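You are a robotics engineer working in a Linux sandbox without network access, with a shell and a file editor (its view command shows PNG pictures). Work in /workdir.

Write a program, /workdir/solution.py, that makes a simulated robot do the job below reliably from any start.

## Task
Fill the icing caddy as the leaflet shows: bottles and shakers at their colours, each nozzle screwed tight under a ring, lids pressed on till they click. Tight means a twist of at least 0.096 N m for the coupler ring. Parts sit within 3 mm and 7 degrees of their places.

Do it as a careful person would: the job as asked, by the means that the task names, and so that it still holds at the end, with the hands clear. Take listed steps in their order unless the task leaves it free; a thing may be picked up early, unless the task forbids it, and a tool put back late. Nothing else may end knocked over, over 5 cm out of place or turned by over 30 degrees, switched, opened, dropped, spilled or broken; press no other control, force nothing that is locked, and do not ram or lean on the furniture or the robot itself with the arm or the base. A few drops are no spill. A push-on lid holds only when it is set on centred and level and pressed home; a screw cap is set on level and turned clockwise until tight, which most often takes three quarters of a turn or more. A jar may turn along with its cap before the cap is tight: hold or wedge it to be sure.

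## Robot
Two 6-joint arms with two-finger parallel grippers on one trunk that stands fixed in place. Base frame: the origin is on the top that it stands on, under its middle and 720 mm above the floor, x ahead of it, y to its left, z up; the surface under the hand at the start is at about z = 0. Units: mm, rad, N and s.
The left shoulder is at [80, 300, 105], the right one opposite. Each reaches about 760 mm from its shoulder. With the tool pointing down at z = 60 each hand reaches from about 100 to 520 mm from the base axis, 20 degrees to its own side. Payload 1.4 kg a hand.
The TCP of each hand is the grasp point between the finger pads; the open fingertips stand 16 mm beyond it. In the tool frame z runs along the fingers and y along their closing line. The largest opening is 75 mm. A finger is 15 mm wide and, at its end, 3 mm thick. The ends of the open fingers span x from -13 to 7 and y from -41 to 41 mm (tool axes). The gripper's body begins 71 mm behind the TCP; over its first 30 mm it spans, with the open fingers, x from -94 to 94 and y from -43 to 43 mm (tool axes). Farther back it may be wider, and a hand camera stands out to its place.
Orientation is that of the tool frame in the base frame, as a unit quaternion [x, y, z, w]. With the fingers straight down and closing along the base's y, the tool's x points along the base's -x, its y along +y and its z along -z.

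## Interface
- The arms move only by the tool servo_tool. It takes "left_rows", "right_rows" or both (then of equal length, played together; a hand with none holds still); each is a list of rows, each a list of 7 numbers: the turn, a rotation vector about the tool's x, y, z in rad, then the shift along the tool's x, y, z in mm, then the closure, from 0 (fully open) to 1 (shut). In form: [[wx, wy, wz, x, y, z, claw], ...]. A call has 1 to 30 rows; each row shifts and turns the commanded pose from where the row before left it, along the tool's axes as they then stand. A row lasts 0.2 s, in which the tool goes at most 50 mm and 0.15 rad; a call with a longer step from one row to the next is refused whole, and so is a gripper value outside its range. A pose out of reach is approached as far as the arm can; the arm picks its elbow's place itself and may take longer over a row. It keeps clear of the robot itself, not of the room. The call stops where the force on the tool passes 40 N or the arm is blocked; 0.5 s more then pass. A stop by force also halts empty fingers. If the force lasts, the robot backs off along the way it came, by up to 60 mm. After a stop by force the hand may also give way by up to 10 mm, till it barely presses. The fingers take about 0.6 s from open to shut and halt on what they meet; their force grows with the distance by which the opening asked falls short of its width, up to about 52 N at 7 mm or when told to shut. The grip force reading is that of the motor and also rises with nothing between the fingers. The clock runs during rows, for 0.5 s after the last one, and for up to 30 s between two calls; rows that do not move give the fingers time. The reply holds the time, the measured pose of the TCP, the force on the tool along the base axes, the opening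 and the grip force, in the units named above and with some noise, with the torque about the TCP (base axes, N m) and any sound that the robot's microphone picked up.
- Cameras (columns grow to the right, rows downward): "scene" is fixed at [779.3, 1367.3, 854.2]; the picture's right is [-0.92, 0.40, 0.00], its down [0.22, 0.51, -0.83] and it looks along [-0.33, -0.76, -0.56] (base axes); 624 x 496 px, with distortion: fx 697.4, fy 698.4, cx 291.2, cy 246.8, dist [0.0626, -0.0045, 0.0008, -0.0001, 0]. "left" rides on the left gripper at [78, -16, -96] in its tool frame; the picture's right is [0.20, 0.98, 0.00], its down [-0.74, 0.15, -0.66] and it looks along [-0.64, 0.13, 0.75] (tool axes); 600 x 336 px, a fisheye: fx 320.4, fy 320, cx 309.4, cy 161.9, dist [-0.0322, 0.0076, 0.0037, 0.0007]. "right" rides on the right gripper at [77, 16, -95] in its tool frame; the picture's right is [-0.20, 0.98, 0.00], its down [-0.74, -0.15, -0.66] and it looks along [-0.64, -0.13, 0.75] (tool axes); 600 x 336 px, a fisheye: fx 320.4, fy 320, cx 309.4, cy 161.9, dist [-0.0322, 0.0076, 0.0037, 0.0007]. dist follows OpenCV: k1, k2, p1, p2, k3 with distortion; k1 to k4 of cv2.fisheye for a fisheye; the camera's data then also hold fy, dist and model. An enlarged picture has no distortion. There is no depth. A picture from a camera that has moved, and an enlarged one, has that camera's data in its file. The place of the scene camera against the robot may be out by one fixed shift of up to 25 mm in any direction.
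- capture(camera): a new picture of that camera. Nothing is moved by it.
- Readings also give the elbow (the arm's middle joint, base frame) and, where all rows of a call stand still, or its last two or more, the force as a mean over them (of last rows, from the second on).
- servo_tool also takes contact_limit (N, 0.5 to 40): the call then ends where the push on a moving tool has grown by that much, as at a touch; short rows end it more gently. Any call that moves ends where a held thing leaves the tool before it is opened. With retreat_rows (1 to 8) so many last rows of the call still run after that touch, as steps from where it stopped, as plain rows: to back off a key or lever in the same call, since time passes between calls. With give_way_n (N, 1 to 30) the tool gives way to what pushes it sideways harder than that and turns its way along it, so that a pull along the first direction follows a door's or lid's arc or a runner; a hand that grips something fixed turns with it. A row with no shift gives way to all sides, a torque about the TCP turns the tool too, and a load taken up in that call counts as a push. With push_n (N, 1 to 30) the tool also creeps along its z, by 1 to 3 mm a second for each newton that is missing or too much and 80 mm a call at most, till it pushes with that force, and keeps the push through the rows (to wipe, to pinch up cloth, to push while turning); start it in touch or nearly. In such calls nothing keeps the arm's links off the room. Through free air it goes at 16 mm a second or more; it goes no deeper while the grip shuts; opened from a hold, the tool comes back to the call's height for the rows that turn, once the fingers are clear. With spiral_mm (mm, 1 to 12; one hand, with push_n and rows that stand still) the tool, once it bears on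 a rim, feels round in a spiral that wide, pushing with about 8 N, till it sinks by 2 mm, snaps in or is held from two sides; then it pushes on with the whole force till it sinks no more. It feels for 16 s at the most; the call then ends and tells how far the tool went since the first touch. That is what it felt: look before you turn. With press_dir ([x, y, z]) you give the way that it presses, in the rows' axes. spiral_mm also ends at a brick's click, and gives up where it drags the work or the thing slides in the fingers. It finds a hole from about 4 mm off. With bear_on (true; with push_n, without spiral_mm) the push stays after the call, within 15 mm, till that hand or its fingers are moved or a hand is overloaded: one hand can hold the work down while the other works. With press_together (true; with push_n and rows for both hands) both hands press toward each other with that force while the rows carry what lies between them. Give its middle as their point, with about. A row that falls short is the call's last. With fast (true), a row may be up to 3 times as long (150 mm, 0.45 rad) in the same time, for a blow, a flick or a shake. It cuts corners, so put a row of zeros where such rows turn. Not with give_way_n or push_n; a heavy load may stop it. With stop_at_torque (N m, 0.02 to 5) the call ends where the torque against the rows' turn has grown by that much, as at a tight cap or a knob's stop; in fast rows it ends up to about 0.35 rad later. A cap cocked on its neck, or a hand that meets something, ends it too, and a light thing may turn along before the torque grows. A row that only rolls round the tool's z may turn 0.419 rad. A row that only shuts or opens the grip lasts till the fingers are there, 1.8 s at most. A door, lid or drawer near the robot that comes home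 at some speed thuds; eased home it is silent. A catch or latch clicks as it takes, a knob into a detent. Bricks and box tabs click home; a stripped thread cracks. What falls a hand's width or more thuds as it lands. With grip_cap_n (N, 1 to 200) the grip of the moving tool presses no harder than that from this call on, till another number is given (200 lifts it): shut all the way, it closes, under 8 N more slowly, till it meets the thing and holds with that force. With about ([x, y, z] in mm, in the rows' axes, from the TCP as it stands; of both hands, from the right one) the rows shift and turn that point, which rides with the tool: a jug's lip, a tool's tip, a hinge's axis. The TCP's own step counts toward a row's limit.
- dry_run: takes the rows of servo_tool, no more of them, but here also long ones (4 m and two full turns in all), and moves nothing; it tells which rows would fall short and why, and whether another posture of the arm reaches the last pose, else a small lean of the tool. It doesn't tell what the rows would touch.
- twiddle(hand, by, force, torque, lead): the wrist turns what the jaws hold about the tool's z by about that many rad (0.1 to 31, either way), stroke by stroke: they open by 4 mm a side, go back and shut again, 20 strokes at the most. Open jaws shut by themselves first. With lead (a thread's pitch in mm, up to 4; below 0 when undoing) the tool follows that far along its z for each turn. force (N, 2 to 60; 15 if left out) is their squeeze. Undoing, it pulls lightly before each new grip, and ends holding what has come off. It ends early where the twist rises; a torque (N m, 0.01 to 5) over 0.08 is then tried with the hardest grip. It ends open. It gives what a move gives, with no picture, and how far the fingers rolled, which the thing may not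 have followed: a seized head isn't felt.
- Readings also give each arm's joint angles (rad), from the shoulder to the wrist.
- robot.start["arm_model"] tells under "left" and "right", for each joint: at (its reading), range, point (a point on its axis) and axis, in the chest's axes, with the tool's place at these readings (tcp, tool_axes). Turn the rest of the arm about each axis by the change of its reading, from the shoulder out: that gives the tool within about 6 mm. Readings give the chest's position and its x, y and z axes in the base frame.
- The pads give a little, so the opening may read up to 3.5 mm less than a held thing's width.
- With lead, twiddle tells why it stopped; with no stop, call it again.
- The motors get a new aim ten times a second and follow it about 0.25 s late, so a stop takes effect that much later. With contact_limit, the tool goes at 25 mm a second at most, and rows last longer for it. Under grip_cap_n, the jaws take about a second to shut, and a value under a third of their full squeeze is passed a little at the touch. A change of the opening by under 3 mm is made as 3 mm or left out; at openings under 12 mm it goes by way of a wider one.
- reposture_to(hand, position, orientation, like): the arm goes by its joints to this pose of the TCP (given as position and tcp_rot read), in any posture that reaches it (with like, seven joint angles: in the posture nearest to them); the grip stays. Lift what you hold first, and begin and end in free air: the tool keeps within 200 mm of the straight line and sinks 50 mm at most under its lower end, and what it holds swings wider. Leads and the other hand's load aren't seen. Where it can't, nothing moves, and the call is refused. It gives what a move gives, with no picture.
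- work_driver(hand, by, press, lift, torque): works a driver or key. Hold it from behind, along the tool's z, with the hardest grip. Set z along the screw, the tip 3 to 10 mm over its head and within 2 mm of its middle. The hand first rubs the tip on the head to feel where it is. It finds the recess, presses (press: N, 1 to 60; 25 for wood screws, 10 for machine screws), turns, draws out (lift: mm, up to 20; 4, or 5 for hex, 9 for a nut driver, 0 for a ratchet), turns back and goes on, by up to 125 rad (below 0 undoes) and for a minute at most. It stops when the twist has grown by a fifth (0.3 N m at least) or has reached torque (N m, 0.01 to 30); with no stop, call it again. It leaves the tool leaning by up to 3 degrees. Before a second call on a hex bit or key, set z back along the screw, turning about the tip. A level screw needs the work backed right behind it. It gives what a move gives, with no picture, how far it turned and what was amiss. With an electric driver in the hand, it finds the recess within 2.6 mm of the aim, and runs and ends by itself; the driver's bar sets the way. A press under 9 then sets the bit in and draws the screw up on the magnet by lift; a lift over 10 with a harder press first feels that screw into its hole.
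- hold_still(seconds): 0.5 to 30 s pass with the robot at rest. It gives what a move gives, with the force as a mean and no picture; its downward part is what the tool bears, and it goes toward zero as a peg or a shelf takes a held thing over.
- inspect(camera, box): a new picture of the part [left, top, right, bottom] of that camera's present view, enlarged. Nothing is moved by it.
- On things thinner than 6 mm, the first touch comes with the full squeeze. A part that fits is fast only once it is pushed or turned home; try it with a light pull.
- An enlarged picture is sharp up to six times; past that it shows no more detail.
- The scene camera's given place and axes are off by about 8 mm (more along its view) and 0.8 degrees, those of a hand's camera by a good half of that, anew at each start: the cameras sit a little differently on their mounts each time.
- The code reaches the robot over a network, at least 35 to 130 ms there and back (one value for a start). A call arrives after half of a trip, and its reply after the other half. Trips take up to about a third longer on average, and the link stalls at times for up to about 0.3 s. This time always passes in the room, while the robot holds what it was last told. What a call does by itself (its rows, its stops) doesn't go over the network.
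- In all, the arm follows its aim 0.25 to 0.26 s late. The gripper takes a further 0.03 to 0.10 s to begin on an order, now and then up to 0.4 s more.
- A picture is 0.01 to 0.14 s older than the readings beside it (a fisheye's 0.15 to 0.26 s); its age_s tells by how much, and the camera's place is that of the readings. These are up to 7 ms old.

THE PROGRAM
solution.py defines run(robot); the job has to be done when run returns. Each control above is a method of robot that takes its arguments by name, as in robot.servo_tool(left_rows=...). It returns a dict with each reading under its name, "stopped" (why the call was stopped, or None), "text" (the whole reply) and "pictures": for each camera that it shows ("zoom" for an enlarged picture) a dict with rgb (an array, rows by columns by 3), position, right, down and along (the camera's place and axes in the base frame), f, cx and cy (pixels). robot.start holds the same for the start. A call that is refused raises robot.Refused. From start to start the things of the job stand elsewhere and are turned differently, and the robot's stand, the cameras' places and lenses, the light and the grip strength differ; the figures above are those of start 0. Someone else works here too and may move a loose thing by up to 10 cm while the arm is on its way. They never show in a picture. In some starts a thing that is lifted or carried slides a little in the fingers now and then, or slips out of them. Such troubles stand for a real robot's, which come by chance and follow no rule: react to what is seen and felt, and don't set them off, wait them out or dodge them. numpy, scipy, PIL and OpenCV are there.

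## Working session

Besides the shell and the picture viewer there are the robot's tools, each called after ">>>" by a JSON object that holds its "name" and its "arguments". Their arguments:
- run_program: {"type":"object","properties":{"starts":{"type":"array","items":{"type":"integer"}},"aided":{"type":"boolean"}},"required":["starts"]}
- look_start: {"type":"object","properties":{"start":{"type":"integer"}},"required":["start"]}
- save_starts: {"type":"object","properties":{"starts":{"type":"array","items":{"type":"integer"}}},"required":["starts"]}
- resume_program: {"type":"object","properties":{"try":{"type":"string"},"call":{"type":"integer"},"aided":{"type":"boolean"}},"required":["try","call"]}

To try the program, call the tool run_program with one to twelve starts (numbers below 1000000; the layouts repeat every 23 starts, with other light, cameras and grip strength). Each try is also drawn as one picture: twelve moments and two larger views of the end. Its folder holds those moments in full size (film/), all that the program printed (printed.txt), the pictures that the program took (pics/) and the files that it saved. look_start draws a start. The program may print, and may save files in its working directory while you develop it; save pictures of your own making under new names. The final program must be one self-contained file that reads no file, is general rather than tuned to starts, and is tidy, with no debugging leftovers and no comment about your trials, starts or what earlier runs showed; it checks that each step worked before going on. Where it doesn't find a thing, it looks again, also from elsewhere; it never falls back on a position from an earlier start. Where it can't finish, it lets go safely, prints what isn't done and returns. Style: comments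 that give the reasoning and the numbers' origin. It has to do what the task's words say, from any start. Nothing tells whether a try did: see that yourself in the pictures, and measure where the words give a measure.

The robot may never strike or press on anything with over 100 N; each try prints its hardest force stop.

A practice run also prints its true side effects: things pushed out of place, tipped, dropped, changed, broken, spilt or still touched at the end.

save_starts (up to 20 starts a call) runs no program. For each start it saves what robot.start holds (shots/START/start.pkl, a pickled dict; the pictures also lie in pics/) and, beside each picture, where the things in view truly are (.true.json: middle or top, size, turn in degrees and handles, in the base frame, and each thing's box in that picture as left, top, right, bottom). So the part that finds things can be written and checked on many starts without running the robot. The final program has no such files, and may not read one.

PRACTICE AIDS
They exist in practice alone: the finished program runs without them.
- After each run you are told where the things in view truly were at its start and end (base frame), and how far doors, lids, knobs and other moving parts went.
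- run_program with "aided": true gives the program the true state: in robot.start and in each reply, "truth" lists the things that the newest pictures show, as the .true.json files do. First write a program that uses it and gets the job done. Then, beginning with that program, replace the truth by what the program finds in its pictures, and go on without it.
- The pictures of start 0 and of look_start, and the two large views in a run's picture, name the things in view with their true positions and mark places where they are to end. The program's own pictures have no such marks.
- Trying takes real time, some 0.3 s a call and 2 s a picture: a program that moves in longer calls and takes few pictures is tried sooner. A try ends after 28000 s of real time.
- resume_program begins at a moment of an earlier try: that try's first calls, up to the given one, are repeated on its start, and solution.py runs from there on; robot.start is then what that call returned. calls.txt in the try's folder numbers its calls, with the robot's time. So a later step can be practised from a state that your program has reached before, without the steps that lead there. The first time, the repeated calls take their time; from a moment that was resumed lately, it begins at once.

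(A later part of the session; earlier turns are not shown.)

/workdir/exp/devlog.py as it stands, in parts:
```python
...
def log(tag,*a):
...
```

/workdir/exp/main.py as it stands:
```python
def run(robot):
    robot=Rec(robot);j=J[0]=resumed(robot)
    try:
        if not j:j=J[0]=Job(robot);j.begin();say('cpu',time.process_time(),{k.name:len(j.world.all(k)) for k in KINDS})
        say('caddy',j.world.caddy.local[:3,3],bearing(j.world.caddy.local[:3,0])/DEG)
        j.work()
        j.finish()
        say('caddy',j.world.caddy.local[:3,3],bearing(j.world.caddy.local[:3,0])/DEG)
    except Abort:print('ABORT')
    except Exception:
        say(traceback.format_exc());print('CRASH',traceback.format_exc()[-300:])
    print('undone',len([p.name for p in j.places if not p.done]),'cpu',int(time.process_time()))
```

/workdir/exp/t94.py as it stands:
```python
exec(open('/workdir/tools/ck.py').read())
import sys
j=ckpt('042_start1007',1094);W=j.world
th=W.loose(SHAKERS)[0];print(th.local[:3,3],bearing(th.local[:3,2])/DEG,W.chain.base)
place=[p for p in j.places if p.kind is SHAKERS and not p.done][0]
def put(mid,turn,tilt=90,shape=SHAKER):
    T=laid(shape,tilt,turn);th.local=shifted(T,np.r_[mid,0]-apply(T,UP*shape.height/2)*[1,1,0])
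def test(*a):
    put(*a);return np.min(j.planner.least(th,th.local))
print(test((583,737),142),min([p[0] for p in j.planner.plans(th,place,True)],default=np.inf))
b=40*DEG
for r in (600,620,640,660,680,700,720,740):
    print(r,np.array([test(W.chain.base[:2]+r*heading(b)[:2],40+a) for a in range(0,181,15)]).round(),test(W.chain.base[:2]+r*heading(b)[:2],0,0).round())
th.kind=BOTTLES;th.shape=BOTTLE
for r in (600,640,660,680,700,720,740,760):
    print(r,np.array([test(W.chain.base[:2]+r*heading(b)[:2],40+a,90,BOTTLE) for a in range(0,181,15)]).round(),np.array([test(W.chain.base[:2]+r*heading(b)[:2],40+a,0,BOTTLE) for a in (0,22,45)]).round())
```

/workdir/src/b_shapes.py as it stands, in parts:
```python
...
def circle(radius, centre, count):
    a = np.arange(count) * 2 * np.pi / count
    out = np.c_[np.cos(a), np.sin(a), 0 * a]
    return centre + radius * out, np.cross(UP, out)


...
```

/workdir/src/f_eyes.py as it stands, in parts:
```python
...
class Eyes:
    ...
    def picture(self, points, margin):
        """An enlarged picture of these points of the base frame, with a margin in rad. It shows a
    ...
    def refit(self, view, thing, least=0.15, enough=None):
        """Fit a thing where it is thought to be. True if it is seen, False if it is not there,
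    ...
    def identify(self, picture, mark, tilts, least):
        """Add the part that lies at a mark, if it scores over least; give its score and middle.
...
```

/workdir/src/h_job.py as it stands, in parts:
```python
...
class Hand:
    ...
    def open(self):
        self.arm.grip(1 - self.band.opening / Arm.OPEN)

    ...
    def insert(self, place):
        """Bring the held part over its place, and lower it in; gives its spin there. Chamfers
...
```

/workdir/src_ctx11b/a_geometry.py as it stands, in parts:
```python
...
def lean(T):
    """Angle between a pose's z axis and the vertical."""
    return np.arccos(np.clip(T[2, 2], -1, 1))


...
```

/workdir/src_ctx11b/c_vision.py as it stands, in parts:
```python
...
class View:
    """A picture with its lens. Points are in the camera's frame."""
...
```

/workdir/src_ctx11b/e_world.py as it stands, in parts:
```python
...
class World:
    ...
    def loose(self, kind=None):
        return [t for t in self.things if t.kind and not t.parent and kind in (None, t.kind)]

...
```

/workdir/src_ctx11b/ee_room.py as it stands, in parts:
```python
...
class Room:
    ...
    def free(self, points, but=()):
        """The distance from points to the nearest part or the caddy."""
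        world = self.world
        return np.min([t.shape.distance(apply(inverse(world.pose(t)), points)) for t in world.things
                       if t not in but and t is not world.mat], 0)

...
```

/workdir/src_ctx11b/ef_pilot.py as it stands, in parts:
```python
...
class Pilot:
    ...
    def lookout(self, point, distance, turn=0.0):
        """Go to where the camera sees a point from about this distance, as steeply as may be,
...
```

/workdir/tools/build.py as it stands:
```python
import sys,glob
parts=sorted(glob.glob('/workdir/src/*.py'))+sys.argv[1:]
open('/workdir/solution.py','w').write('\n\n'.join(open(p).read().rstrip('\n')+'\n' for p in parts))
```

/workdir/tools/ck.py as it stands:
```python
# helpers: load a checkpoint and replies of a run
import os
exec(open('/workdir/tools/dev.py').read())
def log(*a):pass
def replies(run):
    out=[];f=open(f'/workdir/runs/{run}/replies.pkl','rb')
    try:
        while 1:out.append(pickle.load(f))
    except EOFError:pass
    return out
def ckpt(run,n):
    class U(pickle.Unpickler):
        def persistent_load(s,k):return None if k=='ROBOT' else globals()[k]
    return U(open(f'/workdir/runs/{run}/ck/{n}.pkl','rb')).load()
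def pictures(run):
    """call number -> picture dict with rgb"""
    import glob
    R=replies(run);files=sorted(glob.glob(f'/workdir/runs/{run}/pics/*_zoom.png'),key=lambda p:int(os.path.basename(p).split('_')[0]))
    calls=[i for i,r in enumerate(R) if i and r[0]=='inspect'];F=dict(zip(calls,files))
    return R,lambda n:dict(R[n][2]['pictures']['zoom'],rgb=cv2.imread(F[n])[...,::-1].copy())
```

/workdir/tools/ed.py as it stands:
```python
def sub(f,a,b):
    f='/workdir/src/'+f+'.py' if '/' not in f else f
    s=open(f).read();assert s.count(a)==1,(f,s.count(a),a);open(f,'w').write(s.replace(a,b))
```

View /workdir/v/a.png

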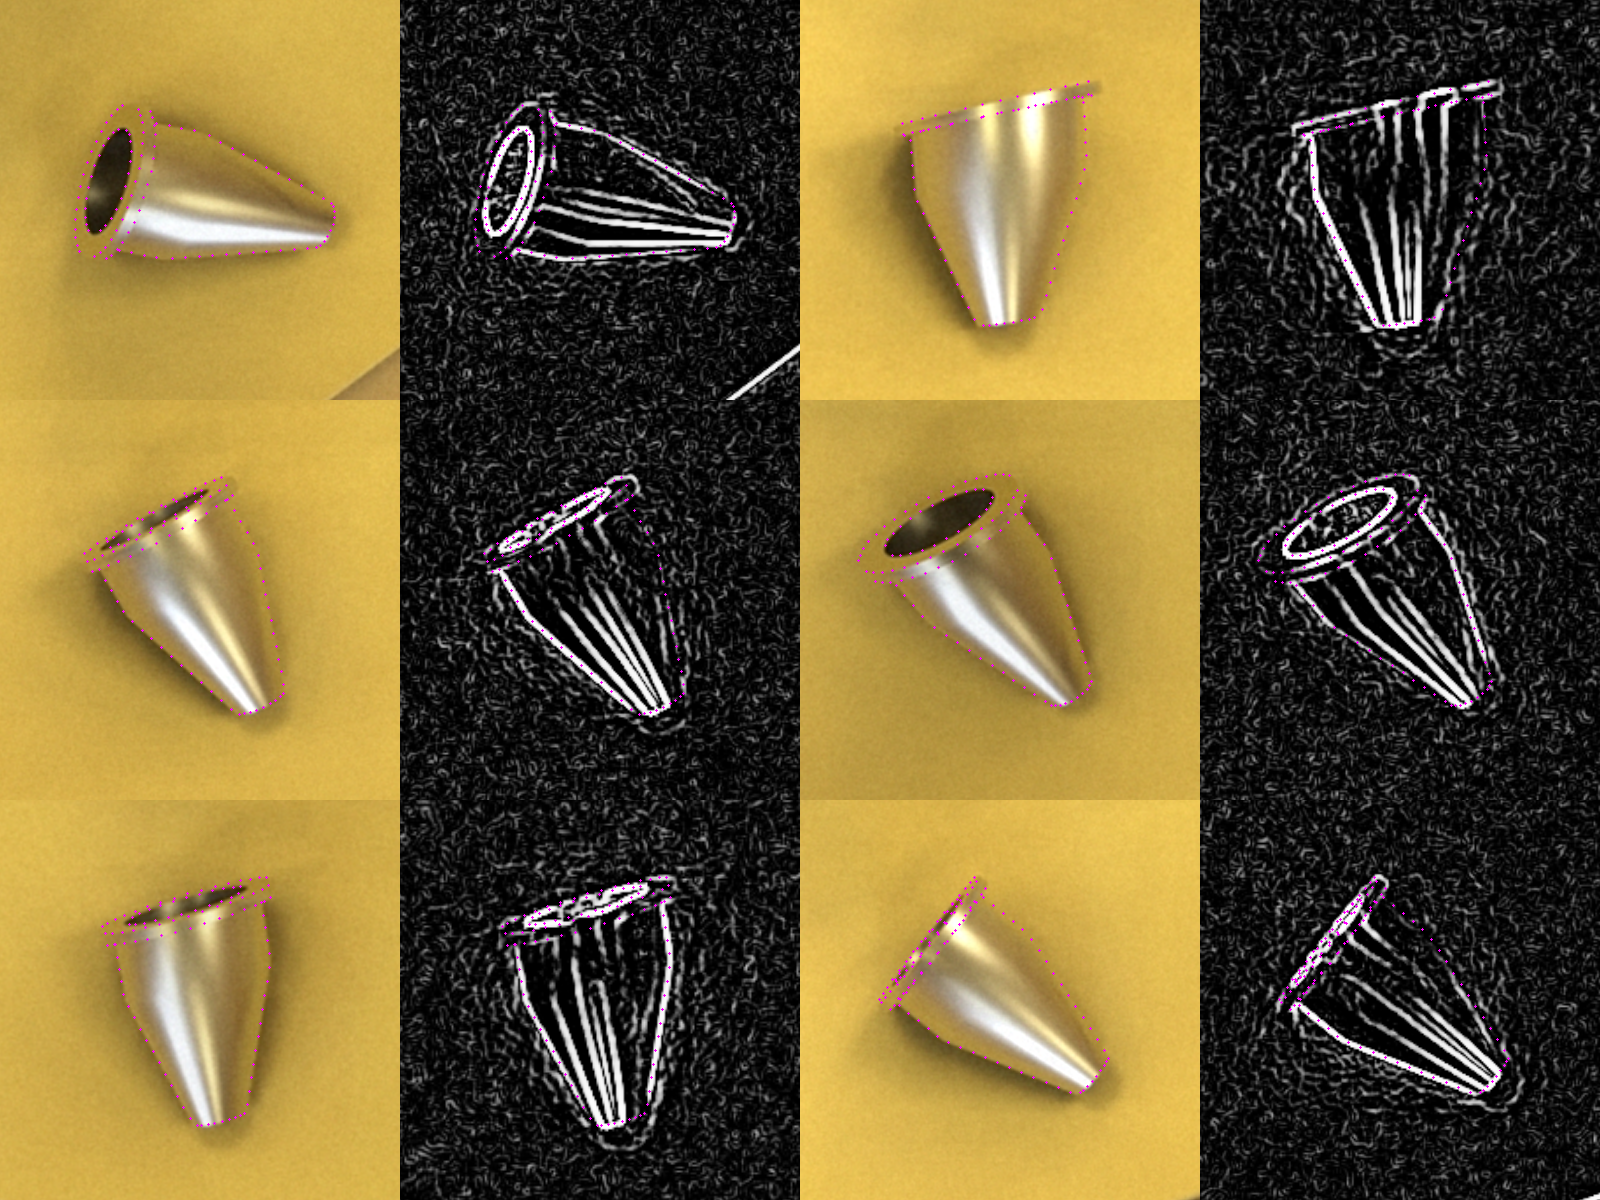

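```bash
cd /workdir && python3 - <<'EOF'
import glob,re,numpy as np
S={0:[],1:[]}
for f in sorted(glob.glob('runs/03[3-9]_*/log.txt')+glob.glob('runs/04[02]_*/log.txt')):
    n=0;best={}
    for l in open(f):
        if 'found nozzle' in l:n+=1
        if 'TROUBLE' in l and 'nozzle' in l:n=min(n,3)
        m=re.match(r'(\d+) +guess nozzle (\d+) ([\d.-]+) ([\d.]+) (.*)',l)
        if m and n>=4 and float(m[4])>.55 and m[5]!='None':
            k=(m[1],int(int(m[2])>45));best[k]=max(best.get(k,(0,)),(float(m[3]),f[5:-8],l.strip()))
    for (c,k),v in best.items():S[k].append(v)
for k in S:
    s=np.array([v[0] for v in S[k]]);print(k,len(s),np.histogram(s,[0,.2,.25,.3,.33,.36,.4,.45,1])[0])
    for v in sorted(S[k])[::-1][:14]:print('  ',v[1],v[2])
EOF
```

```text
0 354 [333  16   3   1   0   0   0   1]
   038_start69 250     guess nozzle 0 0.45 1.00 [67. 61. 42.]
   038_start57 199     guess nozzle 0 0.32 0.87 [89. 44. 10.]
   039_start108 53     guess nozzle 6 0.26 0.94 [65. 48. 58.]
   033_start59 49     guess nozzle 0 0.26 1.00 [43. 59. 68.]
   038_start57 200     guess nozzle 10 0.25 0.59 [76. 60. 24.]
   040_start126 106     guess nozzle 0 0.24 1.00 [49. 60. 64.]
   033_start64 594     guess nozzle 7 0.24 0.57 [75. 60. 26.]
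   033_start61 36     guess nozzle 0 0.24 1.00 [83. 50. 24.]
   040_start130 46     guess nozzle 0 0.23 1.00 [95. 26. 15.]
   033_start64 463     guess nozzle 18 0.23 0.61 [75. 61. 26.]
   033_start64 451     guess nozzle 5 0.23 0.57 [75. 61. 26.]
   040_start125 805     guess nozzle 0 0.22 1.00 [84. 49. 22.]
   039_start111 68     guess nozzle 0 0.22 1.00 [96. 25. 13.]
   038_start69 931     guess nozzle 7 0.22 0.61 [73. 62. 30.]
1 605 [357 150  73  11   4   7   2   1]
   038_start91 603     guess nozzle 105 0.58 1.00 [70. 59. 40.]
   033_start64 685     guess nozzle 105 0.44 0.96 [69. 60. 41.]
   038_start73 972     guess nozzle 110 0.40 0.88 [75. 60. 27.]
   038_start91 512     guess nozzle 101 0.39 0.67 [70. 59. 42.]
   033_start51 66     guess nozzle 111 0.39 0.74 [74. 59. 33.]
   038_start73 1109     guess nozzle 104 0.38 1.00 [75. 56. 35.]
   038_start91 570     guess nozzle 104 0.37 0.65 [70. 59. 39.]
   033_start64 153     guess nozzle 101 0.37 0.82 [41. 59. 69.]
   040_start125 111     guess nozzle 105 0.36 0.60 [75. 57. 33.]
   038_start73 1068     guess nozzle 105 0.36 1.00 [77. 49. 42.]
   040_start115 57     guess nozzle 104 0.34 0.56 [68. 48. 55.]
   038_start91 499     guess nozzle 110 0.34 0.66 [75. 61. 26.]
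   033_start64 399     guess nozzle 104 0.34 1.00 [70. 60. 39.]
   033_start59 97     guess nozzle 100 0.33 1.00 [69. 60. 40.]
```

```bash
cd /workdir && export OPENBLAS_NUM_THREADS=1 && python3 - <<'EOF'
import sys;sys.path.insert(0,'/workdir/tools')
from ed import sub
sub('f_eyes','''        """Go close to a mark and add the part that lies there, if any."""
        if self.room.free(mark) > 3 and self.pilot.lookout(mark, 210):
            view = View(self.picture(circle(110, mark, 8)[0], 0), 0.6)
            for thing in self.world.loose():
                self.refit(view, thing, 0.7)
            self.identify(self.picture(circle(70, mark, 8)[0], 0), mark, tilts, self.SEEN)
''','''        """Go close to a mark and add the part that lies there, if any. While that is in doubt it
        is looked at from other sides: of a nozzle that lies, only the dark mouth shows plainly."""
        for turn in (0, 1, 3, 5):
            if self.room.free(mark) > 3 and self.pilot.lookout(mark, 210, turn):
                view = View(self.picture(circle(110, mark, 8)[0], 0), 0.6)
                for thing in self.world.loose():
                    self.refit(view, thing, 0.7)
                score, _ = self.identify(self.picture(circle(70, mark, 8)[0], 0), mark, tilts, self.SEEN)
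                if not 0 < score <= self.SEEN:
                    return
''')
sub('g_plan','''        were the part at T. One that stands may be gripped 5 mm higher than usual, one that lies 2."""
        rows, lift = [], 0 if held else 5 if lean(T) < 0.7 else 2
        for band in thing.kind.bands:
''','''        were the part at T. A belt that lies may be gripped 2 mm higher than usual, all else 5."""
        rows = []
        for band in thing.kind.bands:
            lift = 0 if held else 5 if lean(T) < 0.7 or band.ends else 2
''')
sub('h_job','''                place.attempts += self.ATTEMPTS / 2
''','''                place.attempts += self.ATTEMPTS / 3
''')
EOF
timeout 560 python3 exp/t94.py | head -8; echo "042_start1007 1094" > exp/resume.txt; python3 tools/build.py exp/devlog.py exp/main.py
```

```text
[596.3  625.58  16.13] 135.89931763285506 [ 60. 300. 105.]
inf inf
600 [1. 1. 1. 2. 1. 1. 1. 1. 1. 2. 1. 1. 1.] 1.0
620 [1. 2. 2. 3. 2. 1. 1. 1. 2. 3. 2. 1. 1.] 1.0
640 [2. 3. 3. 4. 4. 2. 2. 2. 4. 4. 2. 2. 2.] 2.0
660 [ 4.  4.  4. inf inf  4.  4.  4. inf  6.  5.  2.  2.] 2.0
680 [inf  4. inf inf inf inf inf inf inf inf  6.  6. inf] 3.0
700 [inf inf inf inf inf inf inf inf inf inf inf inf inf] inf
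```

>>> {"name": "resume_program", "arguments": {"try": "042_start1007", "call": 1094}}

```text
start 1007: the program ran to its end; ended at 2153 s after 138 calls; force stops 0; side effects: none; picture: runs/043_start1007/film.png
truly, at the start (base frame, mm): sprinkle shaker middle [575.0, 642.0, 16.0], turned -134.0 degrees; icing bottle middle [593.0, 435.0, 49.0], turned 86.0 degrees; icing nozzle middle [395.0, 423.0, 16.0], turned 133.0 degrees; icing bottle middle [717.0, 380.0, 49.0], turned 108.0 degrees; icing nozzle middle [354.0, 323.0, 22.0], turned 146.0 degrees; icing bottle middle [717.0, 528.0, 49.0], turned 88.0 degrees; icing nozzle middle [278.0, 346.0, 16.0], turned 17.0 degrees; icing bottle middle [758.0, 462.0, 49.0], turned 177.0 degrees; icing nozzle middle [231.0, 284.0, 8.0], turned -142.0 degrees; sprinkle shaker middle [638.0, 520.0, 32.0], turned 59.0 degrees; sprinkle shaker middle [510.0, 412.0, 32.0], turned -69.0 degrees; coupler ring middle [244.0, 88.0, 14.0], turned -135.0 degrees; coupler ring middle [193.0, 22.0, 14.0], turned 90.0 degrees; coupler ring middle [192.0, 207.0, 11.0], turned 12.0 degrees; coupler ring middle [168.0, 107.0, 14.0], turned -25.0 degrees; shaker lid middle [313.0, 21.0, 13.0], turned 137.0 degrees
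truly, at the end (base frame, mm): sprinkle shaker middle [389.0, 198.0, 38.0], turned 82.0 degrees; icing bottle middle [501.0, 220.0, 55.0], turned 45.0 degrees; icing nozzle middle [411.0, 130.0, 106.0], turned 110.0 degrees; icing bottle middle [457.0, 175.0, 55.0], turned 133.0 degrees; icing nozzle middle [501.0, 220.0, 106.0], turned 142.0 degrees; icing bottle middle [411.0, 130.0, 55.0], turned -45.0 degrees; icing nozzle middle [457.0, 175.0, 106.0], turned 22.0 degrees; icing bottle middle [366.0, 85.0, 55.0], turned 133.0 degrees; icing nozzle middle [366.0, 85.0, 106.0], turned -97.0 degrees; sprinkle shaker middle [434.0, 242.0, 38.0], turned 70.0 degrees; sprinkle shaker middle [343.0, 153.0, 38.0], turned -92.0 degrees; coupler ring middle [457.0, 175.0, 88.0], turned -110.0 degrees; coupler ring middle [501.0, 220.0, 88.0], turned 144.0 degrees; coupler ring middle [366.0, 85.0, 88.0], turned -44.0 degrees; coupler ring middle [411.0, 130.0, 88.0], turned 24.0 degrees; shaker lid middle [389.0, 198.0, 63.0], turned -75.0 degrees
undone 0 cpu 19
```

```bash
cd /workdir && grep -v -E "route|move|errors" runs/043_start1007/log.txt | head -40 | cut -c1-180; cp -r src src_ctx12a
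```

```text
1094 caddy [412.4 176.5   6.3] -135.0718700863578
1094 CHECKPOINT 1094
1094 colours [0.02]
1094 colours [0.02]
1094 PLAN purple shaker 20.3 at [596.3 625.6  16.1] lean 89 w 52 q [0.54, 0.92, 1.06, 0.4, -0.19, -0.17] tilt 46 halt (array([447.8, 347.9,  22. ]), 90)
1097   fit shaker 0.58 1.00 rot [-0.1  0.8 -0. ] xyz [-0.3 -0.  -0.7]
1100   fit shaker 0.57 1.00 rot [ 0.   0.2 -0.1] xyz [ 0.6 -0.2 -0.5]
1100 pickmiss rot [ 0.  -0.1 -0.4] xyz [ 0.8 -1.3  2.4]
1102   fit shaker 0.56 1.00 rot [ 0.1 -0.1 -0.1] xyz [-0.1  0.  -0.2]
1102 pickmiss rot [-0.1 -0.1  0.1] xyz [ 0.1 -0.9  0.4]
1103 grip t 1935.7 F [1.0, -0.8, 1.8] M [0.01, 0.05, 0.01] open 51.5 gf 22.3  
1105   fit shaker 0.56 0.94 rot [ 0.1 -0.7  0.1] xyz [-0.5  0.3  2.7]
1107   fit shaker 0.47 0.94 rot [-0.1  0.3 -0.3] xyz [-0.  -0.1  1.8]
1109 down [447.4 347.9  21.7] 89
1113   fit shaker 0.61 1.00 rot [-0.1  0.2  0.2] xyz [ 0.2  0.6 -1.1]
1113 CHECKPOINT 1113
1113 colours [0.03]
1113 colours [0.03]
1113 PLAN purple shaker 12.4 at [447.  347.9  22. ] lean 89 w 32 q [0.31, 0.06, 2.27, 0.24, 0.41, 0.55] tilt 41 halt (array([423. , 360.8,   8.1]), 7)
1116   fit shaker 0.71 1.00 rot [-0.9 -0.4 -0.1] xyz [ 1.  -0.4  1. ]
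1119   fit shaker 0.73 1.00 rot [-0.3 -0.1 -0. ] xyz [-0.   0.  -0.5]
1119 pickmiss rot [ 0.1 -0.   0.1] xyz [-0.2  0.7 -0.1]
1120 grip t 1969.9 F [-0.1, 0.4, 1.6] M [0.0, 0.04, 0.02] open 30.7 gf 22.2  
1122   fit shaker 0.71 0.96 rot [-0.2 -0.2  0. ] xyz [-0.2  0.8  0.6]
1125   fit shaker 0.71 0.96 rot [-0.1 -0.   0. ] xyz [-0.   0.1  0.1]
1127 down [422.2 358.6   7.6] 7
1131   fit shaker 0.85 1.00 rot [-0.1 -0.  -0.1] xyz [-0.1  1.1  0. ]
1131 CHECKPOINT 1131
1131 colours [0.03]
1131 colours [0.03]
1131 PLAN purple shaker 3.8 at [421.8 359.5   6. ] lean 0 w 32 q [0.18, 0.58, 1.4, 1.17, -0.0, -0.15] tilt 1 halt None
1133   fit shaker 0.70 1.00 rot [-0.1  0.8 -0.9] xyz [-1.7 -0.3 -0.9]
1136   fit shaker 0.71 1.00 rot [ 0.2  0.2 -0. ] xyz [ 0.8 -0.2  0.7]
1136 pickmiss rot [-0.2 -0.4 -0.1] xyz [ 1.  -1.7  1.7]
1137 grip t 2001.1 F [0.5, 1.0, 2.1] M [0.03, -0.02, 0.0] open 30.7 gf 22.4  
1139   fit shaker 0.75 0.86 rot [0.  0.2 0.2] xyz [0.3 0.2 0.4]
1139 colours [0.03]
1142   fit shaker 0.73 0.84 rot [-0.   0.1  0.1] xyz [ 0.1 -0.1  0.4]
1142   fit Caddy 0.63 0.24 rot [-0.1 -0.2  0. ] xyz [-0.5  0.2  0.1]
1144   fit shaker 0.73 0.84 rot [0. 0. 0.] xyz [-0.  -0.1  0.3]
```

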